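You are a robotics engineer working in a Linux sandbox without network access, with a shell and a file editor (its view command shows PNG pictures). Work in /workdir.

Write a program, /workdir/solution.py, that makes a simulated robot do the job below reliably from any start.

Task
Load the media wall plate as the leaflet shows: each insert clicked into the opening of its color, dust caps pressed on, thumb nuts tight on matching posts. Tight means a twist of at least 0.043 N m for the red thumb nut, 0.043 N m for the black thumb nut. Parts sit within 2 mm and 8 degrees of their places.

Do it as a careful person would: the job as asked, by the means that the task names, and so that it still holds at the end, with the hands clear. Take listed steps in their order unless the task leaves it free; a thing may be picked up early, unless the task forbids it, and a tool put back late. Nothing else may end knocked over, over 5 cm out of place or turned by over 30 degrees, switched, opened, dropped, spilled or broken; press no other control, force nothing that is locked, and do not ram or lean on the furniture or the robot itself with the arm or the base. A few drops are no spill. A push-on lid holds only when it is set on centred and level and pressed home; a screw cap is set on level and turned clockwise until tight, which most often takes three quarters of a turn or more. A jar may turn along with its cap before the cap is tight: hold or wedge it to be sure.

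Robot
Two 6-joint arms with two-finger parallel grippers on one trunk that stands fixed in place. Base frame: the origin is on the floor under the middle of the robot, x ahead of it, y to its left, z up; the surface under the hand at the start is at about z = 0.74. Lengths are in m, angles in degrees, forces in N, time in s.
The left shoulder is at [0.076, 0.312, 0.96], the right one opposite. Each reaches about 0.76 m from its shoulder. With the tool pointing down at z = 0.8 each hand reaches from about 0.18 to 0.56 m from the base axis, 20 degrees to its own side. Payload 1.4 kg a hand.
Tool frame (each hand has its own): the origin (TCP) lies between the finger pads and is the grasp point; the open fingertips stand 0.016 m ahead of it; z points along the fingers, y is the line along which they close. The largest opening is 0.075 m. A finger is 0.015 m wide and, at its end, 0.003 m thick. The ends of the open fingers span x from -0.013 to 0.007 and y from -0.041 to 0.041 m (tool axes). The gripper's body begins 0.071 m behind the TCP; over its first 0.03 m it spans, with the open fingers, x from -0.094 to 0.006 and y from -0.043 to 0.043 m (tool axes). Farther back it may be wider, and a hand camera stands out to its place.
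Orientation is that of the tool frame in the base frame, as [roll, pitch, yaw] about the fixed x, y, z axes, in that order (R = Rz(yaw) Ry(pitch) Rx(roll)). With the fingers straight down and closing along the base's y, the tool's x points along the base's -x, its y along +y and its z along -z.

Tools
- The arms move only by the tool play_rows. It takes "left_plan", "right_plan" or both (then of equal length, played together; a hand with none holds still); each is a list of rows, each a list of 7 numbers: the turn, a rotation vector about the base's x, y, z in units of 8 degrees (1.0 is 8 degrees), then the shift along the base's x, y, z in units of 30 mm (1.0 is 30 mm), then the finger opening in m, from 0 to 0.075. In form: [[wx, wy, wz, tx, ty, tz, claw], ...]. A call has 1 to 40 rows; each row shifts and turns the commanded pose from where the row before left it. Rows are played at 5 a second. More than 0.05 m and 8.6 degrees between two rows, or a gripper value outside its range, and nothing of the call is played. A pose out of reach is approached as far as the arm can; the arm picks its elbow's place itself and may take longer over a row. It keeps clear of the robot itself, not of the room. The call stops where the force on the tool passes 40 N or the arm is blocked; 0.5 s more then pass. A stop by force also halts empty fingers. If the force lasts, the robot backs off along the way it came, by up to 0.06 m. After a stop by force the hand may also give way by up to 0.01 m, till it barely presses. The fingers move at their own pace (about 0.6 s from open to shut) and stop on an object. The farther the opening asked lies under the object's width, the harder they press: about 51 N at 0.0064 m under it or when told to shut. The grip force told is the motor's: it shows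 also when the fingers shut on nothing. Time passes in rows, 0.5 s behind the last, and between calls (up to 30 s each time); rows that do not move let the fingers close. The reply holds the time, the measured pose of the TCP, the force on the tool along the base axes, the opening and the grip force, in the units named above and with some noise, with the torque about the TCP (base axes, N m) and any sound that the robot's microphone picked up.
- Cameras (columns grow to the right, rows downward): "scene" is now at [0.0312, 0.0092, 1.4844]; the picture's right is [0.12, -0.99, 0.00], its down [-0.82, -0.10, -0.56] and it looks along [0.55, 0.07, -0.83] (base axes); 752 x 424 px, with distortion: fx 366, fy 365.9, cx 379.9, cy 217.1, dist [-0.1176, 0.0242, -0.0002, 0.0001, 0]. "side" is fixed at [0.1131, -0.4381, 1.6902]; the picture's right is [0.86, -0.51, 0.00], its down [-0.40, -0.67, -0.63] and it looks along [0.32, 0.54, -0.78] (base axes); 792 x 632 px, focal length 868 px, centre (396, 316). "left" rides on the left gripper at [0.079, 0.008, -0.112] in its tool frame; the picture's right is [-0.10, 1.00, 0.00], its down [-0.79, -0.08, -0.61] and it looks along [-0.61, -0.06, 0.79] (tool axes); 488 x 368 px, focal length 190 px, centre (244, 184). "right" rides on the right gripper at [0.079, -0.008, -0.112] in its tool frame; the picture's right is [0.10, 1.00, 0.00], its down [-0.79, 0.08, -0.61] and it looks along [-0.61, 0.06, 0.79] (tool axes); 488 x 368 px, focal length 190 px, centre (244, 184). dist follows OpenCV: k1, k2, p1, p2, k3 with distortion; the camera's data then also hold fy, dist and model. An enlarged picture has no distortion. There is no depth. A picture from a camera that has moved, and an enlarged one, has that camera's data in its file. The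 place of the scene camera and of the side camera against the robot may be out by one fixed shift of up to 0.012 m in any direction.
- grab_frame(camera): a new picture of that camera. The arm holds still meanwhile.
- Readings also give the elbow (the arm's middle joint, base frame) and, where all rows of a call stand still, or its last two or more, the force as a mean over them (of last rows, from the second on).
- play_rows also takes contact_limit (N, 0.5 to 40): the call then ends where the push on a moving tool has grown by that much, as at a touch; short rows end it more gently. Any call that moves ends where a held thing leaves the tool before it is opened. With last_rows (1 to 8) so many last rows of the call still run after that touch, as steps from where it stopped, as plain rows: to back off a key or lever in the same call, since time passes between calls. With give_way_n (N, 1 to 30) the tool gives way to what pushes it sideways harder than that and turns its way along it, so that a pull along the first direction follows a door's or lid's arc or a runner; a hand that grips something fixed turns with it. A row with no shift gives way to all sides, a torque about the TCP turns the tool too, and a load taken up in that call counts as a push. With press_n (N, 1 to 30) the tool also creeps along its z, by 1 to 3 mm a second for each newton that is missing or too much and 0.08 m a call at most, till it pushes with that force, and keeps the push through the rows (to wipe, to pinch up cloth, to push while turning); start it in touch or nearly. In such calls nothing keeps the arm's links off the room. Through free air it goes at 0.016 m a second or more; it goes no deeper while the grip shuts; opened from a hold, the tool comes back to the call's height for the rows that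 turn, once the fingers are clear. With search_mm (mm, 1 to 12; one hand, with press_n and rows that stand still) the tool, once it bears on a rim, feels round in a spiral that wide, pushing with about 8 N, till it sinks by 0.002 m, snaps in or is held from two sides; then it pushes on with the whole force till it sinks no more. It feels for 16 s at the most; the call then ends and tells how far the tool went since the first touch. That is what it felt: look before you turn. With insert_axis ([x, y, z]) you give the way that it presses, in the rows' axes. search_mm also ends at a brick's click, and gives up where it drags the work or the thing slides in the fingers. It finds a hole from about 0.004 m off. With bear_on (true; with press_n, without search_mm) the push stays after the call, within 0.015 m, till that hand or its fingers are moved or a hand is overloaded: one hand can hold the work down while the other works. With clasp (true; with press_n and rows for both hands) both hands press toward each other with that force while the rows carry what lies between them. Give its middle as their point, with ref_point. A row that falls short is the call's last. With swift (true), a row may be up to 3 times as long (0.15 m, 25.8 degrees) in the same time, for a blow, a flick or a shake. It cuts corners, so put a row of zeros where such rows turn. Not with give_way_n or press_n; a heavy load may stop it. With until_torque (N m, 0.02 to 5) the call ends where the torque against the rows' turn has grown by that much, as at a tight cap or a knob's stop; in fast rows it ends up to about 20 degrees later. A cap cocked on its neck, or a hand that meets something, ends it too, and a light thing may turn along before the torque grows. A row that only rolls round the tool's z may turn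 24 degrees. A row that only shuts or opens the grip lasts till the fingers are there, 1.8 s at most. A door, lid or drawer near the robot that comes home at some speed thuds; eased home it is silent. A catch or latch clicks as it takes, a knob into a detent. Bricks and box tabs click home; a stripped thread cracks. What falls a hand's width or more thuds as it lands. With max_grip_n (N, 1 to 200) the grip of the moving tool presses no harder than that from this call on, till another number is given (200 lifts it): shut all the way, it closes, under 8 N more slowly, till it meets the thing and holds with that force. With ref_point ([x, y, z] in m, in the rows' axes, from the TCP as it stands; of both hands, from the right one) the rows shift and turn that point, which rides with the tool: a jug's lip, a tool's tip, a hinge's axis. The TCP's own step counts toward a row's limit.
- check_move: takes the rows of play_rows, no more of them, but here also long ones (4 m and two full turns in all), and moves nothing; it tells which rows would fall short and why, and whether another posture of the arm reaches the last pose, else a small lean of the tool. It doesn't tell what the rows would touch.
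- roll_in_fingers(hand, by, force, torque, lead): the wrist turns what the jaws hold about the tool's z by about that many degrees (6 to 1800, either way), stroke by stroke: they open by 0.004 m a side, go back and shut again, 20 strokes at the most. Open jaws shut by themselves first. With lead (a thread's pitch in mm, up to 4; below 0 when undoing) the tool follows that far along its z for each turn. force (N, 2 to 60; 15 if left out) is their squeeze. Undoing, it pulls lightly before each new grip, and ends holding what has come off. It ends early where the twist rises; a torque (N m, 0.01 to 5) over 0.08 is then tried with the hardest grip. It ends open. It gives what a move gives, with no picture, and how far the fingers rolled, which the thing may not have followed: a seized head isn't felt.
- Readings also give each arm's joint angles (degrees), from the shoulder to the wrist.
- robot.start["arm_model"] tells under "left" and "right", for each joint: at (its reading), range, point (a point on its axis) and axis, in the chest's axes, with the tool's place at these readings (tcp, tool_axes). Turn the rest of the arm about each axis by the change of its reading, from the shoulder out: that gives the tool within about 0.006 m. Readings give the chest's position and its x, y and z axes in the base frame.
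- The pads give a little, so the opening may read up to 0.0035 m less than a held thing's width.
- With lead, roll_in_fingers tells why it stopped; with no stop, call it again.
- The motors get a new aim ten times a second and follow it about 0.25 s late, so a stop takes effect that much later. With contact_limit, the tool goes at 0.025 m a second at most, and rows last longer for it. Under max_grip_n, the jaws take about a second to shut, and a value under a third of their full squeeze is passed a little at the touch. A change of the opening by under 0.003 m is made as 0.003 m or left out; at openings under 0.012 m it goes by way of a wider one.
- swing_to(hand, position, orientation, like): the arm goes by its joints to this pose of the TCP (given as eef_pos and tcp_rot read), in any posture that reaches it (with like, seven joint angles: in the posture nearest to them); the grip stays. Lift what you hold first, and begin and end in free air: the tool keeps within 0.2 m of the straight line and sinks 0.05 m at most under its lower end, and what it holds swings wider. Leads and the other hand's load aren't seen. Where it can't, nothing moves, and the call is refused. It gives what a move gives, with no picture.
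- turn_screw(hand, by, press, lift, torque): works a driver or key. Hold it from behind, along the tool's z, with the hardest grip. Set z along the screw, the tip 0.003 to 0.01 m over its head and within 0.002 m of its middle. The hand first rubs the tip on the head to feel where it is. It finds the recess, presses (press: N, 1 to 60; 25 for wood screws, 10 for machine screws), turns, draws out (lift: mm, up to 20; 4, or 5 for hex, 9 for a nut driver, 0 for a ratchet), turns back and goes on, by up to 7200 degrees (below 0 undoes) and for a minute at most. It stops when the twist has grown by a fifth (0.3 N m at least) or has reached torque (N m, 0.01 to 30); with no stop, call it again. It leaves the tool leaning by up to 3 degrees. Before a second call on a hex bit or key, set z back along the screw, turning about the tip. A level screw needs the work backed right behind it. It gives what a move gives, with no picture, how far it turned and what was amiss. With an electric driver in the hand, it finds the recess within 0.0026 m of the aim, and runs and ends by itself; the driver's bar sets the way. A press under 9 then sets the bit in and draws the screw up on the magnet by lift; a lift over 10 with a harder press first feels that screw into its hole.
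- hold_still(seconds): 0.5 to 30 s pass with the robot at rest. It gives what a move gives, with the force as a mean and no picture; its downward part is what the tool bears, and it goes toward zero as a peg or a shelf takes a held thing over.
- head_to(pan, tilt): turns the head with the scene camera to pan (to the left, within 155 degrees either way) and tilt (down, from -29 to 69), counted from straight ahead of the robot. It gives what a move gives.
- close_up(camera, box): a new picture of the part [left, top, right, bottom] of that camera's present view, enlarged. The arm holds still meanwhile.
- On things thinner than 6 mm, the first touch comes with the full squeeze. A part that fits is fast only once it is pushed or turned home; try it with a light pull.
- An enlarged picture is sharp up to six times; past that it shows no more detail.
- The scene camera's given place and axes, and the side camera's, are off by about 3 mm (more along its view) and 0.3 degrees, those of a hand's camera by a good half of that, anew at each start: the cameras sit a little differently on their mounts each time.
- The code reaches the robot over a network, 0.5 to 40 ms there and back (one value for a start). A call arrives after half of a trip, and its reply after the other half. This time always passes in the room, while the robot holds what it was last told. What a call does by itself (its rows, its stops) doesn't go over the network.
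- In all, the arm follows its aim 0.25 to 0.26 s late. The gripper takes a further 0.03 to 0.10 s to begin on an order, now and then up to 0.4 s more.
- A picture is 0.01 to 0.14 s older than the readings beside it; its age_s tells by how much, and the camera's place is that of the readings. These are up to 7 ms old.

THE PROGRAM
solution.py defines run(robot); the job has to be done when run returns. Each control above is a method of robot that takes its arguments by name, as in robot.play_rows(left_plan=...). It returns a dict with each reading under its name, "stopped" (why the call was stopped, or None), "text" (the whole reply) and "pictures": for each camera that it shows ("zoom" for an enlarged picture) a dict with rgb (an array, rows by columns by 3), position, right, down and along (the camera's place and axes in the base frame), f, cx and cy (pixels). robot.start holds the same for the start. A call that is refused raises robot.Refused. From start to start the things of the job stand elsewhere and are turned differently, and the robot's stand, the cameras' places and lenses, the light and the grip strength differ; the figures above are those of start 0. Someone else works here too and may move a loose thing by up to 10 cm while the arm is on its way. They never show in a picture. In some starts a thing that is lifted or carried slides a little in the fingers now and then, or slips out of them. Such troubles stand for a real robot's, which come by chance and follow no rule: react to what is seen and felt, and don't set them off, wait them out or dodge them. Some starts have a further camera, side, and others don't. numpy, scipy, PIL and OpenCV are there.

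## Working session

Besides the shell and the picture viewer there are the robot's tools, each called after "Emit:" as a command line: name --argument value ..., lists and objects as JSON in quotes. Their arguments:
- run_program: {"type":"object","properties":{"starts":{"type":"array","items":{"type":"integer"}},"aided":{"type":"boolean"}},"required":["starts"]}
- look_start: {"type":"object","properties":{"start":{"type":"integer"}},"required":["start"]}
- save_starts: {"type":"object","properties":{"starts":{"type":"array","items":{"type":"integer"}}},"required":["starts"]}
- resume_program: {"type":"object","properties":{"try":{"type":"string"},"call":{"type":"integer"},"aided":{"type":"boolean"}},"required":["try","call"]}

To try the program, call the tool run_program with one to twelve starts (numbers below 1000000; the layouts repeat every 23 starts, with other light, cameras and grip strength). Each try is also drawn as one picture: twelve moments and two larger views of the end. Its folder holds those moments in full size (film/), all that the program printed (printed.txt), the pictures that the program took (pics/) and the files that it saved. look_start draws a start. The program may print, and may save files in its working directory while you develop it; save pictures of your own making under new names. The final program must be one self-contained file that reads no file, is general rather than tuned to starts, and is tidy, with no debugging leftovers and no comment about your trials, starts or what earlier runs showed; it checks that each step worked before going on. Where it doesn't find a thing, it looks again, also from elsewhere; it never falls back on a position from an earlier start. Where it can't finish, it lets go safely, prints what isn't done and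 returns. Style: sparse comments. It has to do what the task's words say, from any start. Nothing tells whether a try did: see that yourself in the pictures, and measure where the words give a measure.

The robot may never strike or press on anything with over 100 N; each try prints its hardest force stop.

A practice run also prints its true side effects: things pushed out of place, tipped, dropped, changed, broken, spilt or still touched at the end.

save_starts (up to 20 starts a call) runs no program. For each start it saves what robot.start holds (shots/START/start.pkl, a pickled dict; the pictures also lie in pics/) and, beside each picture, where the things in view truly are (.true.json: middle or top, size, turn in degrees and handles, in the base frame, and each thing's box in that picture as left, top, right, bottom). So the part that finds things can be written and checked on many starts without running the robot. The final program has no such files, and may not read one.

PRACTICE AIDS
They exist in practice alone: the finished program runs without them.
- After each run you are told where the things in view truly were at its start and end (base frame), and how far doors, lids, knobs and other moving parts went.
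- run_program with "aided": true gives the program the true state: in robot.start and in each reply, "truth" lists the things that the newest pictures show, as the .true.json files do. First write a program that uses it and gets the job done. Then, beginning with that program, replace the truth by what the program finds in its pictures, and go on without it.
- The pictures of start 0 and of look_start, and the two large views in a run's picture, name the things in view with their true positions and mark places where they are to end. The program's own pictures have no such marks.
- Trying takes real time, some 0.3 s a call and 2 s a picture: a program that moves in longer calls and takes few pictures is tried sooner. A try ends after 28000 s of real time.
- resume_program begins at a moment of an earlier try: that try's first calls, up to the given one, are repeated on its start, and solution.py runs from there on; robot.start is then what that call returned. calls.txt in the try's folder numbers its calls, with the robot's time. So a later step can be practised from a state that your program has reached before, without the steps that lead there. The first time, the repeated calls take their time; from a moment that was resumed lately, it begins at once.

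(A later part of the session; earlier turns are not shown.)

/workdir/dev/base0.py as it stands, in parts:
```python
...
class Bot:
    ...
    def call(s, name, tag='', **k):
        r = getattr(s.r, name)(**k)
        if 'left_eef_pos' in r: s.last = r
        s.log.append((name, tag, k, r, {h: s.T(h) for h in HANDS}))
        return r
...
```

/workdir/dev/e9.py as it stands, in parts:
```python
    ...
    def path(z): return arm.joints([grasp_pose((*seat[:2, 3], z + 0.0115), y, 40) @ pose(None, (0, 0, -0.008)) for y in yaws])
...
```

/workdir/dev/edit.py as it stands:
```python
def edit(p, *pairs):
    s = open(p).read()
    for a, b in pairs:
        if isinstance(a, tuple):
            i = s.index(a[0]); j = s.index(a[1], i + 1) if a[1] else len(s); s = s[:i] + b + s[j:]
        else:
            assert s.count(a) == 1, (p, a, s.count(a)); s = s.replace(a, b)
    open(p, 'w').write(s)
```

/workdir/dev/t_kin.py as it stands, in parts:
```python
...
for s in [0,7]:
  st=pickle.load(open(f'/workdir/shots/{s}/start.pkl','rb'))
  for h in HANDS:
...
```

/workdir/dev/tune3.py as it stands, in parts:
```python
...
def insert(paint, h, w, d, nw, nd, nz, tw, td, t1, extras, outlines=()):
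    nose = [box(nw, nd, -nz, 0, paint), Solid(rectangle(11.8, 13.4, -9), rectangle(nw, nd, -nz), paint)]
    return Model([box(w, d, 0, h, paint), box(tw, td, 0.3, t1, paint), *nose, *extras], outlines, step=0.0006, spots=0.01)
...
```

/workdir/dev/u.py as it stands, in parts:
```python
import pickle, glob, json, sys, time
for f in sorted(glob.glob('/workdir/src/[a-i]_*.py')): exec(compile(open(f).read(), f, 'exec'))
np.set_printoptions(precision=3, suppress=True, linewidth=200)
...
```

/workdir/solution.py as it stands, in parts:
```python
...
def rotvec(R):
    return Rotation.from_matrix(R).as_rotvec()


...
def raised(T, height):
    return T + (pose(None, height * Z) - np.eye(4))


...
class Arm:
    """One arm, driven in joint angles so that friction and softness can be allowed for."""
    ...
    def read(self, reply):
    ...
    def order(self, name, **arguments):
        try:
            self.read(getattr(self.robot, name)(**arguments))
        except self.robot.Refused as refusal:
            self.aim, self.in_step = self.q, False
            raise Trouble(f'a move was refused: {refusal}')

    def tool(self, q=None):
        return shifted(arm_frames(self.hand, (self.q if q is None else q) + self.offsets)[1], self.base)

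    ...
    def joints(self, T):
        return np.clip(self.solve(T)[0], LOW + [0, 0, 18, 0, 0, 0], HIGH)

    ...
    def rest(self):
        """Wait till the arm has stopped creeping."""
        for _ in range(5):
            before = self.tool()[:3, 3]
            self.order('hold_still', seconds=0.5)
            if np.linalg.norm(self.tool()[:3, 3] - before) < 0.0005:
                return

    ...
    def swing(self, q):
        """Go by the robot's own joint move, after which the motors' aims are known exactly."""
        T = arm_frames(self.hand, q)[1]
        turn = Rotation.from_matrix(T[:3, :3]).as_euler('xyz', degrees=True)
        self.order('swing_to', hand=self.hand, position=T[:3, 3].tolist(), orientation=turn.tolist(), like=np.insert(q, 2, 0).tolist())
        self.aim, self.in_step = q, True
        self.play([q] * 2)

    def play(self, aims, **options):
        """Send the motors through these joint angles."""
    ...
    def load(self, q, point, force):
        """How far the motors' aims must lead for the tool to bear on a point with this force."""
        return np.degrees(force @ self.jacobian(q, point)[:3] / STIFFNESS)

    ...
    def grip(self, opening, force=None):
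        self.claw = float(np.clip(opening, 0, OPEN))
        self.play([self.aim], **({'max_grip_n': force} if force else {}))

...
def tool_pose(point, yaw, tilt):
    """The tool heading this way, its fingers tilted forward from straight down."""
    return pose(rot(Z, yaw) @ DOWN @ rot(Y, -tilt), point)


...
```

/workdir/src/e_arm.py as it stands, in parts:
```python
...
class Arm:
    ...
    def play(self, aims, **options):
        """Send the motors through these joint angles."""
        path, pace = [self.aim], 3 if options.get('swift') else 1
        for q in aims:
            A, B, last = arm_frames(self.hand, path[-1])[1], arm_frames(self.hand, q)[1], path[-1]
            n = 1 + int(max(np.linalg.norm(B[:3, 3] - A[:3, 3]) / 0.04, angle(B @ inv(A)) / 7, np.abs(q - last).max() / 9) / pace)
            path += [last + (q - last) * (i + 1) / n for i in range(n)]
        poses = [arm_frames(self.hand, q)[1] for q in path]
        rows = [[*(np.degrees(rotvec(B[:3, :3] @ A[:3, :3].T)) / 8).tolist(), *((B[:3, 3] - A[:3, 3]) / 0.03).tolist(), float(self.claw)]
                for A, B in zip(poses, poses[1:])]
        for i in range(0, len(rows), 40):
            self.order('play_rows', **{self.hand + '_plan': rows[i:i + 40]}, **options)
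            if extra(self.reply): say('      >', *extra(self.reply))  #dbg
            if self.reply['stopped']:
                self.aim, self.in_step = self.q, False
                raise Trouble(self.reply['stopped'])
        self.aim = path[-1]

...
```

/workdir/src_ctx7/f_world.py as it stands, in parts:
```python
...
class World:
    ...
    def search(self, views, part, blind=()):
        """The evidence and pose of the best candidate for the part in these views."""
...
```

```bash
cd /workdir && cat > /tmp/tr.py <<'E'
import re,glob,numpy as np
np.set_printoptions(precision=1,suppress=True,linewidth=200)
for s in (0,1,3,4,5,6,7,10,11,12,14):
    E=[];head=''
    for l in open(f'runs/029_start{s}/out.txt'):
        if 'strokes' in l: head=' '.join(l.split()[1:4])
        m=re.search(r'stroke \d+ \[[^\]]*\] (?:gap \S+|skipped) \[([^\]]*)\]',l)
        if m: E.append([float(x) for x in m.group(1).split()])
    E=np.array(E)[:28]; T=-0.6*np.cumsum(E,0)
    print(s,head,len(E)); 
    for k in range(3): print('    ',T[2::3,k])
E
python3 /tmp/tr.py; ls dev; sed -n 1,60p dev/e_drift.py 2>/dev/null
```

```text
0 left 15/45/0 -75/45/0 26
     [-1.1  0.2  0.4  2.1  2.4  3.2  3.8  4.2]
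     [-0.1 -0.2 -1.2 -0.1 -0.1 -1.1 -0.6 -0.1]
     [-0.7 -0.3 -0.1  0.8  0.8  2.5  1.5  2.7]
1 right 70/35/0 -15/35/0 28
     [-2.3 -2.7 -2.7 -4.2 -4.6 -5.  -4.9 -6.1 -5.7]
     [ 0.5  0.4 -0.3 -0.6 -1.3 -1.8 -1.9 -3.2 -3.1]
     [-4.1 -4.7 -5.3 -5.3 -6.1 -7.3 -8.  -8.2 -8.5]
3 right 75/45/0 -20/45/0 27
     [ 0.6 -0.2 -0.5 -0.3 -0.6 -1.1 -2.1 -2.2 -2.8]
     [-0.3 -0.7 -0.1 -1.  -1.7 -2.6 -2.8 -3.8 -3.7]
     [-0.5 -1.3 -0.5 -0.7 -0.4 -0.1 -0.5 -2.1 -2. ]
4 right 70/35/0 -30/35/0 28
     [-0.1 -0.5 -0.5 -1.3 -2.1 -2.2 -1.9 -1.9 -1. ]
     [-0.1 -0.2  0.  -0.6 -0.   0.1  0.4  0.6  1.6]
     [-0.7 -1.9 -3.5 -4.9 -6.5 -7.5 -8.7 -6.  -4.2]
5 right 80/25/0 -30/25/0 11
     [-0.7 -1.2 -2. ]
     [-2.1 -1.4 -2.4]
     [-0.7 -2.1 -3. ]
6 left 15/45/0 -80/45/0 25
     [0.9 1.3 1.6 1.4 1.7 1.8 1.7 1.7]
     [ 0.2 -0.4  0.2  1.3  0.4  0.8 -0.2 -0.2]
     [-0.5 -0.2  0.1  0.1 -0.   0.8  0.2  0.9]
7 left 30/35/0 -75/35/0 23
     [-0.8 -0.4  0.5  0.7  1.6  2.3  2.8]
     [-2.1 -2.8 -2.  -2.8 -3.3 -3.2 -2.8]
     [-0.5 -0.2 -0.4 -0.  -0.2 -0.7 -1.1]
10 right 80/45/0 -20/45/0 25
     [-0.7  0.1 -0.2  0.1  1.3  1.4  1.8  1.6]
     [ 1.6  1.3  1.1  0.1  1.1 -0.1 -0.1  0.1]
     [ 1.1  0.2  0.2 -1.  -1.  -1.9 -1.9 -2.3]
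11 right 70/35/0 -30/35/0 28
     [ 0.9  0.4  0.3  1.3 -0.2  1.6  1.7  1.6  2.6]
     [0.1 1.  0.9 1.4 1.5 2.  2.5 3.2 3.4]
     [ -1.5  -3.4  -5.4  -6.3  -8.   -8.6 -12.  -16.9 -22.1]
12 right 80/45/0 -20/45/0 27
     [-0.7  0.1 -1.4  0.2  0.5  0.7  0.4  1.1  1.3]
     [-1.5 -1.6 -1.4 -0.8 -1.1 -1.  -1.4 -1.  -0.7]
     [-5.  -5.3 -6.5 -6.5 -6.7 -7.  -7.7 -8.  -8.1]
14 right 75/30/0 -35/30/0 22
     [-0.4 -2.  -2.8 -2.5 -2.7 -3.7 -4.6]
     [0.5 2.2 2.7 3.4 5.  5.9 7.4]
     [-0.3 -1.1 -2.  -1.4 -2.5 -3.5 -4.1]
at.sh
base0.py
base1.py
base2.py
both.sh
cal1.py
cal2.py
dbg.py
dims.py
dims2.py
dims_parts.py
e1.py
e10.py
e11.py
e12.py
e13.py
e2.py
e3.py
e4.py
e5.py
e6.py
e7.py
e8.py
e9.py
e_ident.py
edit.py
fing.py
fing2.py
heldset.py
lg.sh
mont.py
nutfit.py
nutlog.py
nutset.py
parts0.py
pics.py
plate0.py
raw.py
seat.py
sum.py
t_accept.py
t_edge.py
t_edge2.py
t_hard.py
t_kin.py
t_miss.py
t_mouth.py
t_one.py
t_pinch.py
t_plan.py
t_survey.py
t_sweep.py
tune3.py
u.py
util.py
```

```bash
cd /workdir && ls shots | tr '\n' ' '; cat > dev/e_drift.py <<'E'

KEYS = KEYS_HERE
def run(robot):
    v = int(np.argmin([np.linalg.norm(np.array(k) - robot.start['left_eef_pos']) for k in KEYS]))
    arm = Arm(robot, 'right')
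    tools = [tool_pose((0.569, -0.119, 0.87), yaw, 35) for yaw in range(60, -31, -5)]
    Q = arm.joints(tools)
    arm.swing(arm.joints(raised(tools[0], 0.06)))
    def measure(tag):
        out = []
        for _ in range(2):
            arm.play([Q[3], Q[2], Q[1], Q[0], Q[0], Q[0]]); arm.rest()
            out.append(1000 * (arm.tool()[:3, 3] - tools[0][:3, 3]))
        print(v, tag, *np.round(out, 1), np.round(arm.aim - arm.q, 1), round(arm.reply['t']))
    def raw(rows): arm.order('play_rows', right_plan=[[*r, arm.claw] for r in rows])
    arm.play([Q[0]])
    measure('before')
    t0 = arm.reply['t']; n = 0
    while arm.reply['t'] < t0 + 150:
        n += 1
        if v == 0: arm.play(Q[1:]); arm.play(Q[-2::-1])
        if v == 1: raw([[0] * 6])
        if v == 2: raw([[0, 0, 0, 0, 0, 0.0049]] * 20 + [[0, 0, 0, 0, 0, -0.098]])
        if v == 3: raw([[0, 0, 0, 0, 0, 0.30049]] * 4 + [[0, 0, 0, 0, 0, -1.20196]])
        if v == 4: arm.grip(0, 18); arm.grip(0.033)
        if v == 5: arm.play([*Q[1:], *Q[-2::-1]])
        if v == 6: arm.play(Q[1:6]); arm.play([*Q[4::-1], Q[0], Q[0], Q[0]])
        if v == 7: raw([[0, 0, 0, 0, 0, 0.3]]); raw([[0, 0, 0, 0, 0, -0.3]])
    measure(f'after {n}')
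    arm.swing(arm.aim)
    measure('swung')
E
python3 - <<'E'
import pickle
K=[list(map(float,pickle.load(open(f'/workdir/shots/{s}/start.pkl','rb'))['left_eef_pos'])) for s in range(8)]
s=open('/workdir/dev/e_drift.py').read().replace('KEYS_HERE',str(K))
import glob
src=''.join(open(f).read() for f in sorted(glob.glob('/workdir/src/[a-i]_*.py')))
src='\n'.join(l for l in src.split('\n') if '#dbg' not in l)
open('/workdir/solution.py','w').write(src+s); print(K)
E
```

```text
0 1 10 11 12 13 14 15 16 17 18 19 2 23 24 25 26 27 28 29 3 30 31 32 33 34 35 36 37 38 39 4 40 41 42 5 6 7 8 9 [[0.2403, 0.4813, 1.0215], [0.2682, 0.4605, 0.9652], [0.2588, 0.4706, 0.9647], [0.2651, 0.4588, 1.0149], [0.2861, 0.4258, 0.9646], [0.2794, 0.4373, 0.9655], [0.2599, 0.4656, 0.9653], [0.2982, 0.1484, 1.0271]]
```

Emit:
run_program --starts '[0,1,2,3,4,5,6,7]' --aided true

```text
start 0: the program ran to its end; ended at 175 s after 55 calls; force stops 0; side effects: none; picture: runs/030_start0/film.png
truly, at the start (base frame, m): wall plate holder middle [0.55, 0.063, 0.76], turned -81.0 degrees; grey video coupler middle [0.564, 0.361, 0.783], turned -88.0 degrees; orange data jack middle [0.566, 0.311, 0.782], turned -88.0 degrees; blue data jack middle [0.568, 0.261, 0.782], turned -88.0 degrees; black speaker post middle [0.642, -0.134, 0.748], turned -106.0 degrees; white coax coupler middle [0.532, -0.164, 0.76], turned 93.0 degrees; red speaker post middle [0.644, -0.179, 0.748], turned 82.0 degrees; dust cap middle [0.567, 0.219, 0.752], turned -10.0 degrees; dust cap middle [0.534, 0.362, 0.758], turned 4.0 degrees; red thumb nut middle [0.438, -0.155, 0.748], turned 10.0 degrees; black thumb nut middle [0.485, -0.091, 0.76], turned 163.0 degrees; jack parts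 board middle [0.534, 0.31, 0.758], turned -88.0 degrees
truly, at the end (base frame, m): wall plate holder middle [0.55, 0.063, 0.76], turned -81.0 degrees; grey video coupler middle [0.564, 0.361, 0.783], turned -88.0 degrees; orange data jack middle [0.566, 0.311, 0.782], turned -88.0 degrees; blue data jack middle [0.568, 0.261, 0.782], turned -88.0 degrees; black speaker post middle [0.642, -0.134, 0.748], turned -106.0 degrees; white coax coupler middle [0.532, -0.164, 0.76], turned 93.0 degrees; red speaker post middle [0.644, -0.179, 0.748], turned 82.0 degrees; dust cap middle [0.567, 0.219, 0.752], turned -10.0 degrees; dust cap middle [0.534, 0.362, 0.758], turned 4.0 degrees; red thumb nut middle [0.438, -0.155, 0.748], turned 10.0 degrees; black thumb nut middle [0.485, -0.091, 0.76], turned 163.0 degrees; post parts board middle [0.54, -0.16, 0.758], turned -90.0 degrees; wall plate leaflet middle [0.786, 0.151, 0.873], turned -92.0 degrees; jack parts board middle [0.534, 0.31, 0.758], turned -88.0 degrees
0 before [-0.2  1.3  4.1] [-0.1  1.5  3.5] [-0.4  1.1 -1.3  1.3 -1.  -0.9] 11
0 after 18 [ 2.7  2.5 11.5] [-0.3  1.9  7.9] [-0.5  1.5 -1.1  0.8 -1.1 -0.7] 167
0 swung [-0.7  1.2  7.2] [-0.7  0.4  5. ] [-0.4  1.4 -1.5  1.2 -1.3 -0.7] 175

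start 1: the program ran to its end; ended at 175 s after 226 calls; force stops 0; side effects: none; picture: runs/030_start1/film.png
truly, at the start (base frame, m): wall plate holder middle [0.551, 0.005, 0.76], turned -94.0 degrees; grey video coupler middle [0.572, 0.3, 0.783], turned -90.0 degrees; orange data jack middle [0.572, 0.25, 0.782], turned -90.0 degrees; blue data jack middle [0.572, 0.2, 0.782], turned -90.0 degrees; black speaker post middle [0.572, -0.16, 0.778], turned -90.0 degrees; white coax coupler middle [0.469, -0.2, 0.748], turned 82.0 degrees; red speaker post middle [0.439, -0.173, 0.748], turned -95.0 degrees; dust cap middle [0.604, 0.165, 0.752], turned -148.0 degrees; dust cap middle [0.49, 0.215, 0.758], turned 37.0 degrees; red thumb nut middle [0.526, -0.2, 0.76], turned -124.0 degrees; black thumb nut middle [0.51, -0.24, 0.76], turned -90.0 degrees; jack parts board middle [0.54, 0.25, 0.758], turned -90.0 degrees
truly, at the end (base frame, m): wall plate holder middle [0.551, 0.005, 0.76], turned -94.0 degrees; grey video coupler middle [0.572, 0.3, 0.783], turned -90.0 degrees; orange data jack middle [0.572, 0.25, 0.782], turned -90.0 degrees; blue data jack middle [0.572, 0.2, 0.782], turned -90.0 degrees; black speaker post middle [0.572, -0.16, 0.778], turned -90.0 degrees; white coax coupler middle [0.469, -0.2, 0.748], turned 82.0 degrees; red speaker post middle [0.439, -0.173, 0.748], turned -95.0 degrees; dust cap middle [0.604, 0.165, 0.752], turned -148.0 degrees; dust cap middle [0.49, 0.215, 0.758], turned 37.0 degrees; red thumb nut middle [0.526, -0.2, 0.76], turned -124.0 degrees; black thumb nut middle [0.51, -0.24, 0.76], turned -90.0 degrees; post parts board middle [0.54, -0.21, 0.758], turned -90.0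 degrees; wall plate leaflet middle [0.79, 0.039, 0.873], turned -94.0 degrees; jack parts board middle [0.54, 0.25, 0.758], turned -90.0 degrees
1 before [2.7 0.2 6.8] [0.2 0.4 3.9] [-0.3  1.1 -1.2  1.1 -1.1 -0.8] 10
1 after 207 [-1.2  0.2 -5.2] [-1.1  0.2 -0.8] [-0.4  0.6 -1.3  1.  -1.2 -0.6] 167
1 swung [-0.2  0.7 -0.4] [-0.  1. -2.] [-0.4  0.7 -1.8  2.1 -1.3 -0.9] 175

start 2: the program ran to its end; ended at 176 s after 51 calls; force stops 0; side effects: none; picture: runs/030_start2/film.png
truly, at the start (base frame, m): wall plate holder middle [0.549, 0.037, 0.76], turned -96.0 degrees; grey video coupler middle [0.572, 0.3, 0.783], turned -90.0 degrees; orange data jack middle [0.572, 0.25, 0.782], turned -90.0 degrees; blue data jack middle [0.572, 0.2, 0.782], turned -90.0 degrees; black speaker post middle [0.481, -0.182, 0.76], turned 177.0 degrees; white coax coupler middle [0.617, -0.237, 0.75], turned 4.0 degrees; red speaker post middle [0.491, -0.116, 0.748], turned -155.0 degrees; dust cap middle [0.581, 0.345, 0.749], turned 176.0 degrees; dust cap middle [0.487, 0.275, 0.758], turned -32.0 degrees; red thumb nut middle [0.567, -0.341, 0.747], turned 159.0 degrees; black thumb nut middle [0.519, -0.198, 0.76], turned -110.0 degrees; jack parts board middle [0.54, 0.25, 0.758], turned -90.0 degrees; post parts board middle [0.54, -0.21, 0.758], turned -90.0 degrees
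truly, at the end (base frame, m): wall plate holder middle [0.549, 0.037, 0.76], turned -96.0 degrees; grey video coupler middle [0.572, 0.3, 0.783], turned -90.0 degrees; orange data jack middle [0.572, 0.25, 0.782], turned -90.0 degrees; blue data jack middle [0.572, 0.2, 0.782], turned -90.0 degrees; black speaker post middle [0.481, -0.182, 0.76], turned 177.0 degrees; white coax coupler middle [0.617, -0.237, 0.75], turned 4.0 degrees; red speaker post middle [0.491, -0.116, 0.748], turned -155.0 degrees; dust cap middle [0.581, 0.345, 0.749], turned 176.0 degrees; dust cap middle [0.487, 0.275, 0.758], turned -32.0 degrees; red thumb nut middle [0.567, -0.341, 0.747], turned 159.0 degrees; black thumb nut middle [0.519, -0.198, 0.76], turned -110.0 degrees; post parts board middle [0.54, -0.21, 0.758], turned -90.0 degrees; wall plate leaflet middle [0.789, 0.014, 0.873], turned -96.0 degrees; jack parts board middle [0.54, 0.25, 0.758], turned -90.0 degrees
2 before [1.6 1.5 4.4] [4.9 2.9 8.9] [-0.4  1.1 -0.6  1.7 -0.9 -0.7] 10
2 after 32 [  0.7   1.2 -23.4] [  0.3   1.7 -22.9] [-0.5 -0.2 -5.3  6.9 -1.2 -0.9] 168
2 swung [0.2 1.3 3.3] [1.1 1.9 6.2] [-0.4  1.1 -0.8  1.  -0.8 -0.7] 176

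start 3: the program ran to its end; ended at 175 s after 118 calls; force stops 0; side effects: none; picture: runs/030_start3/film.png
truly, at the start (base frame, m): wall plate holder middle [0.552, 0.008, 0.76], turned -90.0 degrees; grey video coupler middle [0.572, 0.324, 0.783], turned -83.0 degrees; orange data jack middle [0.578, 0.274, 0.782], turned -83.0 degrees; blue data jack middle [0.585, 0.224, 0.782], turned -83.0 degrees; black speaker post middle [0.541, -0.171, 0.76], turned -73.0 degrees; white coax coupler middle [0.499, -0.111, 0.75], turned 90.0 degrees; red speaker post middle [0.636, -0.143, 0.75], turned 10.0 degrees; dust cap middle [0.469, 0.349, 0.749], turned 75.0 degrees; dust cap middle [0.509, 0.166, 0.749], turned 6.0 degrees; red thumb nut middle [0.523, -0.217, 0.76], turned -134.0 degrees; black thumb nut middle [0.442, -0.214, 0.748], turned 95.0 degrees; jack parts board middle [0.546, 0.27, 0.758], turned -83.0 degrees; post parts board middle [0.54, -0.21, 0.758], turned -90.0 degrees
truly, at the end (base frame, m): wall plate holder middle [0.552, 0.008, 0.76], turned -90.0 degrees; grey video coupler middle [0.572, 0.324, 0.783], turned -83.0 degrees; orange data jack middle [0.578, 0.274, 0.782], turned -83.0 degrees; blue data jack middle [0.585, 0.224, 0.782], turned -83.0 degrees; black speaker post middle [0.541, -0.171, 0.76], turned -73.0 degrees; white coax coupler middle [0.499, -0.111, 0.75], turned 90.0 degrees; red speaker post middle [0.636, -0.143, 0.75], turned 10.0 degrees; dust cap middle [0.469, 0.349, 0.749], turned 75.0 degrees; dust cap middle [0.509, 0.166, 0.749], turned 6.0 degrees; red thumb nut middle [0.523, -0.217, 0.76], turned -134.0 degrees; black thumb nut middle [0.442, -0.214, 0.748],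 turned 95.0 degrees; post parts board middle [0.54, -0.21, 0.758], turned -90.0 degrees; wall plate leaflet middle [0.798, 0.094, 0.873], turned -86.0 degrees; jack parts board middle [0.546, 0.27, 0.758], turned -83.0 degrees
3 before [2.2 1.1 4.6] [-0.8  0.6  1.6] [-0.4  1.  -1.4  1.2 -1.1 -0.8] 10
3 after 99 [-0.1  0.6 -9. ] [-0.7  0.2 -9.2] [-0.3  0.2 -2.5  2.9 -1.2 -0.8] 167
3 swung [-0.7  1.5 -1.6] [-0.7  0.2 -2.6] [-0.3  0.5 -1.5  1.5 -1.1 -0.7] 175

start 4: the program ran to its end; ended at 176 s after 108 calls; force stops 0; side effects: none; picture: runs/030_start4/film.png
truly, at the start (base frame, m): wall plate holder middle [0.564, -0.073, 0.76], turned -93.0 degrees; grey video coupler middle [0.578, 0.195, 0.783], turned -88.0 degrees; orange data jack middle [0.58, 0.145, 0.782], turned -88.0 degrees; blue data jack middle [0.582, 0.095, 0.782], turned -88.0 degrees; black speaker post middle [0.531, -0.269, 0.76], turned 40.0 degrees; white coax coupler middle [0.631, -0.234, 0.75], turned 30.0 degrees; red speaker post middle [0.453, -0.26, 0.748], turned -77.0 degrees; dust cap middle [0.499, 0.075, 0.758], turned -154.0 degrees; dust cap middle [0.517, 0.208, 0.758], turned -139.0 degrees; red thumb nut middle [0.554, -0.222, 0.748], turned -99.0 degrees; black thumb nut middle [0.51, -0.34, 0.76], turned -90.0 degrees; post parts board middle [0.54, -0.31, 0.758], turned -90.0 degrees; jack parts board middle [0.548, 0.143, 0.758], turned -88.0 degrees
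truly, at the end (base frame, m): wall plate holder middle [0.564, -0.073, 0.76], turned -93.0 degrees; grey video coupler middle [0.578, 0.195, 0.783], turned -88.0 degrees; orange data jack middle [0.58, 0.145, 0.782], turned -88.0 degrees; blue data jack middle [0.582, 0.095, 0.782], turned -88.0 degrees; black speaker post middle [0.531, -0.269, 0.76], turned 40.0 degrees; white coax coupler middle [0.631, -0.234, 0.75], turned 30.0 degrees; red speaker post middle [0.453, -0.26, 0.748], turned -77.0 degrees; dust cap middle [0.499, 0.075, 0.758], turned -154.0 degrees; dust cap middle [0.517, 0.208, 0.758], turned -139.0 degrees; red thumb nut middle [0.554, -0.222, 0.748], turned -99.0 degrees; black thumb nut middle [0.51, -0.34, 0.76], turned -90.0 degrees; post parts board middle [0.54, -0.31, 0.758], turned -90.0 degrees; wall plate leaflet middle [0.796, -0.076, 0.873], turned -84.0 degrees; jack parts board middle [0.548, 0.143, 0.758], turned -88.0 degrees
4 before [1.3 1.4 5.7] [1.6 1.6 7. ] [-0.4  1.1 -0.7  1.  -1.1 -0.8] 12
4 after 44 [-0.2  1.7 -0.6] [1.6 1.9 3.5] [-0.4  0.9 -1.1  1.6 -1.1 -1.2] 168
4 swung [1.4 1.7 3.3] [1.9 1.3 4.5] [-0.3  1.  -1.1  1.6 -0.9 -0.9] 176

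start 5: the program ran to its end; ended at 181 s after 39 calls; force stops 0; side effects: none; picture: runs/030_start5/film.png
truly, at the start (base frame, m): wall plate holder middle [0.544, -0.019, 0.76], turned -85.0 degrees; grey video coupler middle [0.58, 0.247, 0.783], turned -102.0 degrees; orange data jack middle [0.569, 0.198, 0.782], turned -102.0 degrees; blue data jack middle [0.559, 0.149, 0.782], turned -102.0 degrees; black speaker post middle [0.526, -0.222, 0.76], turned -75.0 degrees; white coax coupler middle [0.505, -0.164, 0.751], turned 85.0 degrees; red speaker post middle [0.615, -0.275, 0.748], turned 92.0 degrees; dust cap middle [0.604, 0.141, 0.746], turned -144.0 degrees; dust cap middle [0.502, 0.182, 0.758], turned -102.0 degrees; red thumb nut middle [0.482, -0.214, 0.76], turned 8.0 degrees; black thumb nut middle [0.51, -0.29, 0.76], turned -90.0 degrees; jack parts board middle [0.538, 0.205, 0.758], turned -102.0 degrees; post parts board middle [0.54, -0.26, 0.758], turned -90.0 degrees
truly, at the end (base frame, m): wall plate holder middle [0.544, -0.019, 0.76], turned -85.0 degrees; grey video coupler middle [0.58, 0.247, 0.783], turned -102.0 degrees; orange data jack middle [0.569, 0.198, 0.782], turned -102.0 degrees; blue data jack middle [0.559, 0.149, 0.782], turned -102.0 degrees; black speaker post middle [0.526, -0.222, 0.76], turned -75.0 degrees; white coax coupler middle [0.505, -0.164, 0.751], turned 85.0 degrees; red speaker post middle [0.615, -0.275, 0.748], turned 92.0 degrees; dust cap middle [0.604, 0.141, 0.746], turned -144.0 degrees; dust cap middle [0.502, 0.182, 0.758], turned -102.0 degrees; red thumb nut middle [0.482, -0.214, 0.76], turned 8.0 degrees; black thumb nut middle [0.51, -0.29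, 0.76], turned -90.0 degrees; post parts board middle [0.54, -0.26, 0.758], turned -90.0 degrees; wall plate leaflet middle [0.803, 0.067, 0.873], turned -90.0 degrees; jack parts board middle [0.538, 0.205, 0.758], turned -102.0 degrees
5 before [1.1 1.  4. ] [0.8 0.2 4.6] [-0.4  1.2 -1.3  1.4 -1.4 -1. ] 11
5 after 20 [1.8 0.3 7.6] [3.2 0.7 8. ] [-0.3  1.4 -1.1  1.6 -1.3 -0.9] 173
5 swung [ 0.8 -0.2  6.9] [1.5 0.2 6.5] [-0.3  1.4 -1.2  1.4 -1.2 -0.8] 181

start 6: the program ran to its end; ended at 178 s after 103 calls; force stops 0; side effects: none; picture: runs/030_start6/film.png
truly, at the start (base frame, m): wall plate holder middle [0.545, 0.041, 0.76], turned -90.0 degrees; grey video coupler middle [0.574, 0.317, 0.783], turned -92.0 degrees; orange data jack middle [0.572, 0.267, 0.782], turned -92.0 degrees; blue data jack middle [0.57, 0.217, 0.782], turned -92.0 degrees; black speaker post middle [0.508, -0.214, 0.76], turned 52.0 degrees; white coax coupler middle [0.488, -0.146, 0.76], turned 154.0 degrees; red speaker post middle [0.619, -0.085, 0.748], turned 123.0 degrees; dust cap middle [0.51, 0.328, 0.758], turned -6.0 degrees; dust cap middle [0.531, 0.2, 0.758], turned 66.0 degrees; red thumb nut middle [0.549, -0.122, 0.748], turned 124.0 degrees; black thumb nut middle [0.472, -0.192, 0.748], turned 77.0 degrees; jack parts board middle [0.54, 0.268, 0.758], turned -92.0 degrees
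truly, at the end (base frame, m): wall plate holder middle [0.545, 0.041, 0.76], turned -90.0 degrees; grey video coupler middle [0.574, 0.317, 0.783], turned -92.0 degrees; orange data jack middle [0.572, 0.267, 0.782], turned -92.0 degrees; blue data jack middle [0.57, 0.217, 0.782], turned -92.0 degrees; black speaker post middle [0.508, -0.214, 0.76], turned 52.0 degrees; white coax coupler middle [0.488, -0.146, 0.76], turned 154.0 degrees; red speaker post middle [0.619, -0.085, 0.748], turned 123.0 degrees; dust cap middle [0.51, 0.328, 0.758], turned -6.0 degrees; dust cap middle [0.531, 0.2, 0.758], turned 66.0 degrees; red thumb nut middle [0.549, -0.122, 0.748], turned 124.0 degrees; black thumb nut middle [0.472, -0.192, 0.748], turned 77.0 degrees; post parts board middle [0.54, -0.21, 0.758], turned -90.0 degrees; wall plate leaflet middle [0.786, 0.14, 0.873], turned -94.0 degrees; jack parts board middle [0.54, 0.268, 0.758], turned -92.0 degrees
6 before [-0.6  1.3  6.2] [-1.   1.6  6.5] [-0.4  1.4 -1.2  0.8 -1.  -0.8] 12
6 after 41 [-0.3  1.4  7.7] [0.3 1.6 8.9] [-0.4  1.4 -0.7  0.7 -1.  -1.2] 170
6 swung [-0.   1.9  7.5] [0.  1.7 6.1] [-0.4  1.4 -1.3  1.3 -1.1 -1. ] 178

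start 7: the program ran to its end; ended at 176 s after 227 calls; force stops 0; side effects: none; picture: runs/030_start7/film.png
truly, at the start (base frame, m): wall plate holder middle [0.549, 0.126, 0.76], turned -98.0 degrees; grey video coupler middle [0.572, 0.4, 0.783], turned -90.0 degrees; orange data jack middle [0.572, 0.35, 0.782], turned -90.0 degrees; blue data jack middle [0.572, 0.3, 0.782], turned -90.0 degrees; black speaker post middle [0.612, -0.103, 0.748], turned -114.0 degrees; white coax coupler middle [0.476, -0.001, 0.75], turned 115.0 degrees; red speaker post middle [0.572, -0.16, 0.778], turned -90.0 degrees; dust cap middle [0.459, 0.283, 0.749], turned -32.0 degrees; dust cap middle [0.498, 0.421, 0.758], turned 168.0 degrees; red thumb nut middle [0.51, -0.08, 0.76], turned -90.0 degrees; black thumb nut middle [0.51, -0.14, 0.76], turned -90.0 degrees; jack parts board middle [0.54, 0.35, 0.758], turned -90.0 degrees
truly, at the end (base frame, m): wall plate holder middle [0.549, 0.126, 0.76], turned -98.0 degrees; grey video coupler middle [0.572, 0.4, 0.783], turned -90.0 degrees; orange data jack middle [0.572, 0.35, 0.782], turned -90.0 degrees; blue data jack middle [0.572, 0.3, 0.782], turned -90.0 degrees; black speaker post middle [0.612, -0.103, 0.748], turned -114.0 degrees; white coax coupler middle [0.476, -0.001, 0.75], turned 115.0 degrees; red speaker post middle [0.572, -0.16, 0.778], turned -90.0 degrees; dust cap middle [0.459, 0.283, 0.749], turned -32.0 degrees; dust cap middle [0.498, 0.421, 0.758], turned 168.0 degrees; red thumb nut middle [0.51, -0.08, 0.76], turned -90.0 degrees; black thumb nut middle [0.51, -0.14, 0.76], turned -90.0 degrees; post parts board middle [0.54, -0.11, 0.758], turned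 -90.0 degrees; wall plate leaflet middle [0.793, 0.158, 0.873], turned -90.0 degrees; jack parts board middle [0.54, 0.35, 0.758], turned -90.0 degrees
7 before [-0.8  0.6  3.5] [0.1 1.4 6.2] [-0.3  1.4 -1.3  1.2 -0.9 -1.1] 10
7 after 104 [0.3 1.7 3.6] [-0.4  1.6  2.9] [-0.4  1.  -1.3  1.3 -1.  -1. ] 168
7 swung [3.3 2.3 8.5] [1.3 1.6 5. ] [-0.4  1.1 -1.   1.4 -1.2 -1.2] 176
```

```bash
cd /workdir
python3 - <<'E'
import sys; sys.path.insert(0,'/workdir/dev')
from edit import edit
edit('/workdir/src/e_arm.py', ("""        rows = [[*(np.degrees(rotvec(B[:3, :3] @ A[:3, :3].T)) / 8).tolist(), *((B[:3, 3] - A[:3, 3]) / 0.03).tolist(), float(self.claw)]
                for A, B in zip(poses, poses[1:])]
""", """        shifts = np.diff([T[:3, 3].round(4) for T in poses], axis=0)  # The robot rounds each shift, and that must not add up.
        rows = [[*(np.degrees(rotvec(B[:3, :3] @ A[:3, :3].T)) / 8).tolist(), *(shift / 0.03).tolist(), float(self.claw)]
                for A, B, shift in zip(poses, poses[1:], shifts)]
"""))
E
cat > dev/e_drift.py <<'E'

KEYS = KEYS_HERE
def run(robot):
    v = int(np.argmin([np.linalg.norm(np.array(k) - robot.start['left_eef_pos']) for k in KEYS]))
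    arm = Arm(robot, 'right')
    tools = [tool_pose((0.5, -0.2, 0.89), yaw, 35) for yaw in range(60, -31, -5)]
    Q = arm.joints(tools)
    arm.swing(arm.joints(raised(tools[0], 0.06)))
    def measure(tag):
        out = []
        for _ in range(3):
            arm.play([Q[3], Q[2], Q[1], Q[0], Q[0], Q[0]]); arm.rest()
            out.append(np.r_[1000 * (arm.tool()[:3, 3] - tools[0][:3, 3]), np.degrees(rotvec(arm.tool()[:3, :3] @ tools[0][:3, :3].T))])
        print(v, tag, np.round(np.mean(out[1:], 0), 1), round(arm.reply['t']))
    def raw(rows): arm.order('play_rows', right_plan=[[*r, arm.claw] for r in rows])
    arm.play([Q[0]])
    for test in ((0.004, 0.014), (0.04, 0.14), ('sweep',))[v]:
        arm.swing(arm.aim)
        measure('before')
        for n in range(40 if test == 'sweep' else 20 if v == 0 else 10):
            if test == 'sweep': arm.play([*Q[1:], *Q[-2::-1]])
            else: raw([[0, 0, test / 8, 0, 0, 0]] * 39 + [[0, 0, -39 * test / 8, 0, 0, 0]])
        measure(f'after {n + 1} of {test}')
    arm.swing(arm.aim)
    measure('swung')
E
python3 - <<'E'
import pickle
K=[list(map(float,pickle.load(open(f'/workdir/shots/{s}/start.pkl','rb'))['left_eef_pos'])) for s in range(3)]
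s=open('/workdir/dev/e_drift.py').read().replace('KEYS_HERE',str(K))
import glob
src=''.join(open(f).read() for f in sorted(glob.glob('/workdir/src/[a-i]_*.py')))
src='\n'.join(l for l in src.split('\n') if '#dbg' not in l)
open('/workdir/solution.py','w').write(src+s); print(K)
E
```

```text
[[0.2403, 0.4813, 1.0215], [0.2682, 0.4605, 0.9652], [0.2588, 0.4706, 0.9647]]
```

Emit:
run_program --starts '[0,1,2]' --aided true

```text
start 0: the program ran to its end; ended at 399 s after 82 calls; force stops 0; side effects: none; picture: runs/031_start0/film.png
truly, at the start (base frame, m): wall plate holder middle [0.55, 0.063, 0.76], turned -81.0 degrees; grey video coupler middle [0.564, 0.361, 0.783], turned -88.0 degrees; orange data jack middle [0.566, 0.311, 0.782], turned -88.0 degrees; blue data jack middle [0.568, 0.261, 0.782], turned -88.0 degrees; black speaker post middle [0.642, -0.134, 0.748], turned -106.0 degrees; white coax coupler middle [0.532, -0.164, 0.76], turned 93.0 degrees; red speaker post middle [0.644, -0.179, 0.748], turned 82.0 degrees; dust cap middle [0.567, 0.219, 0.752], turned -10.0 degrees; dust cap middle [0.534, 0.362, 0.758], turned 4.0 degrees; red thumb nut middle [0.438, -0.155, 0.748], turned 10.0 degrees; black thumb nut middle [0.485, -0.091, 0.76], turned 163.0 degrees; jack parts board middle [0.534, 0.31, 0.758], turned -88.0 degrees
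truly, at the end (base frame, m): wall plate holder middle [0.55, 0.063, 0.76], turned -81.0 degrees; grey video coupler middle [0.564, 0.361, 0.783], turned -88.0 degrees; orange data jack middle [0.566, 0.311, 0.782], turned -88.0 degrees; blue data jack middle [0.568, 0.261, 0.782], turned -88.0 degrees; black speaker post middle [0.642, -0.134, 0.748], turned -106.0 degrees; white coax coupler middle [0.532, -0.164, 0.76], turned 93.0 degrees; red speaker post middle [0.644, -0.179, 0.748], turned 82.0 degrees; dust cap middle [0.567, 0.219, 0.752], turned -10.0 degrees; dust cap middle [0.534, 0.362, 0.758], turned 4.0 degrees; red thumb nut middle [0.438, -0.155, 0.748], turned 10.0 degrees; black thumb nut middle [0.485, -0.091, 0.76], turned 163.0 degrees; post parts board middle [0.54, -0.16, 0.758], turned -90.0 degrees; jack parts board middle [0.534, 0.31, 0.758], turned -88.0 degrees
0 before [-0.8 -0.1  2.8 -0.8 -0.8 -0.6] 16
0 after 20 of 0.004 [-0.7  0.6  0.6 -0.7 -0.6 -3.9] 196
0 before [-1.7  0.1  3.  -0.5 -0.7 -0.6] 208
0 after 20 of 0.014 [-0.9  0.9  0.8 -0.6 -0.6 -3.9] 388
0 swung [-1.3 -0.   2.7 -0.7 -1.  -0.7] 399

start 1: the program ran to its end; ended at 227 s after 61 calls; force stops 0; side effects: none; picture: runs/031_start1/film.png
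truly, at the start (base frame, m): wall plate holder middle [0.551, 0.005, 0.76], turned -94.0 degrees; grey video coupler middle [0.572, 0.3, 0.783], turned -90.0 degrees; orange data jack middle [0.572, 0.25, 0.782], turned -90.0 degrees; blue data jack middle [0.572, 0.2, 0.782], turned -90.0 degrees; black speaker post middle [0.572, -0.16, 0.778], turned -90.0 degrees; white coax coupler middle [0.469, -0.2, 0.748], turned 82.0 degrees; red speaker post middle [0.439, -0.173, 0.748], turned -95.0 degrees; dust cap middle [0.604, 0.165, 0.752], turned -148.0 degrees; dust cap middle [0.49, 0.215, 0.758], turned 37.0 degrees; red thumb nut middle [0.526, -0.2, 0.76], turned -124.0 degrees; black thumb nut middle [0.51, -0.24, 0.76], turned -90.0 degrees; jack parts board middle [0.54, 0.25, 0.758], turned -90.0 degrees
truly, at the end (base frame, m): wall plate holder middle [0.551, 0.005, 0.76], turned -94.0 degrees; grey video coupler middle [0.572, 0.3, 0.783], turned -90.0 degrees; orange data jack middle [0.572, 0.25, 0.782], turned -90.0 degrees; blue data jack middle [0.572, 0.2, 0.782], turned -90.0 degrees; black speaker post middle [0.572, -0.16, 0.778], turned -90.0 degrees; white coax coupler middle [0.469, -0.2, 0.748], turned 82.0 degrees; red speaker post middle [0.439, -0.173, 0.748], turned -95.0 degrees; dust cap middle [0.604, 0.165, 0.752], turned -148.0 degrees; dust cap middle [0.49, 0.215, 0.758], turned 37.0 degrees; red thumb nut middle [0.526, -0.2, 0.76], turned -124.0 degrees; black thumb nut middle [0.51, -0.24, 0.76], turned -90.0 degrees; post parts board middle [0.54, -0.21, 0.758], turned -90.0 degrees; wall plate leaflet middle [0.79, 0.039, 0.873], turned -94.0 degrees; jack parts board middle [0.54, 0.25, 0.758], turned -90.0 degrees
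1 before [-0.8  0.8  1.4 -0.5 -0.8 -0.5] 15
1 after 10 of 0.04 [-1.2  0.1 -0.5 -0.8 -0.6 -0.8] 110
1 before [-1.1  0.4 -0.  -0.7 -0.7 -0.6] 121
1 after 10 of 0.14 [-1.5  0.5  1.1 -0.5 -0.9 -0.5] 216
1 swung [ 0.1  0.4  2.5 -0.5 -1.1 -0.6] 227

start 2: the program ran to its end; ended at 347 s after 68 calls; force stops 0; side effects: none; picture: runs/031_start2/film.png
truly, at the start (base frame, m): wall plate holder middle [0.549, 0.037, 0.76], turned -96.0 degrees; grey video coupler middle [0.572, 0.3, 0.783], turned -90.0 degrees; orange data jack middle [0.572, 0.25, 0.782], turned -90.0 degrees; blue data jack middle [0.572, 0.2, 0.782], turned -90.0 degrees; black speaker post middle [0.481, -0.182, 0.76], turned 177.0 degrees; white coax coupler middle [0.617, -0.237, 0.75], turned 4.0 degrees; red speaker post middle [0.491, -0.116, 0.748], turned -155.0 degrees; dust cap middle [0.581, 0.345, 0.749], turned 176.0 degrees; dust cap middle [0.487, 0.275, 0.758], turned -32.0 degrees; red thumb nut middle [0.567, -0.341, 0.747], turned 159.0 degrees; black thumb nut middle [0.519, -0.198, 0.76], turned -110.0 degrees; jack parts board middle [0.54, 0.25, 0.758], turned -90.0 degrees; post parts board middle [0.54, -0.21, 0.758], turned -90.0 degrees
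truly, at the end (base frame, m): wall plate holder middle [0.549, 0.037, 0.76], turned -96.0 degrees; grey video coupler middle [0.572, 0.3, 0.783], turned -90.0 degrees; orange data jack middle [0.572, 0.25, 0.782], turned -90.0 degrees; blue data jack middle [0.572, 0.2, 0.782], turned -90.0 degrees; black speaker post middle [0.481, -0.182, 0.76], turned 177.0 degrees; white coax coupler middle [0.617, -0.237, 0.75], turned 4.0 degrees; red speaker post middle [0.491, -0.116, 0.748], turned -155.0 degrees; dust cap middle [0.581, 0.345, 0.749], turned 176.0 degrees; dust cap middle [0.487, 0.275, 0.758], turned -32.0 degrees; red thumb nut middle [0.567, -0.341, 0.747], turned 159.0 degrees; black thumb nut middle [0.519, -0.198, 0.76], turned -110.0 degrees; post parts board middle [0.54, -0.21, 0.758], turned -90.0 degrees; wall plate leaflet middle [0.789, 0.014, 0.873], turned -96.0 degrees; jack parts board middle [0.54, 0.25, 0.758], turned -90.0 degrees
2 before [-0.3  1.   1.5 -0.4 -0.8 -0.5] 15
2 after 40 of sweep [ 1.1  1.   5.  -0.3 -1.2 -0.7] 335
2 swung [-1.2  1.   1.6 -0.4 -0.8 -0.5] 347
```

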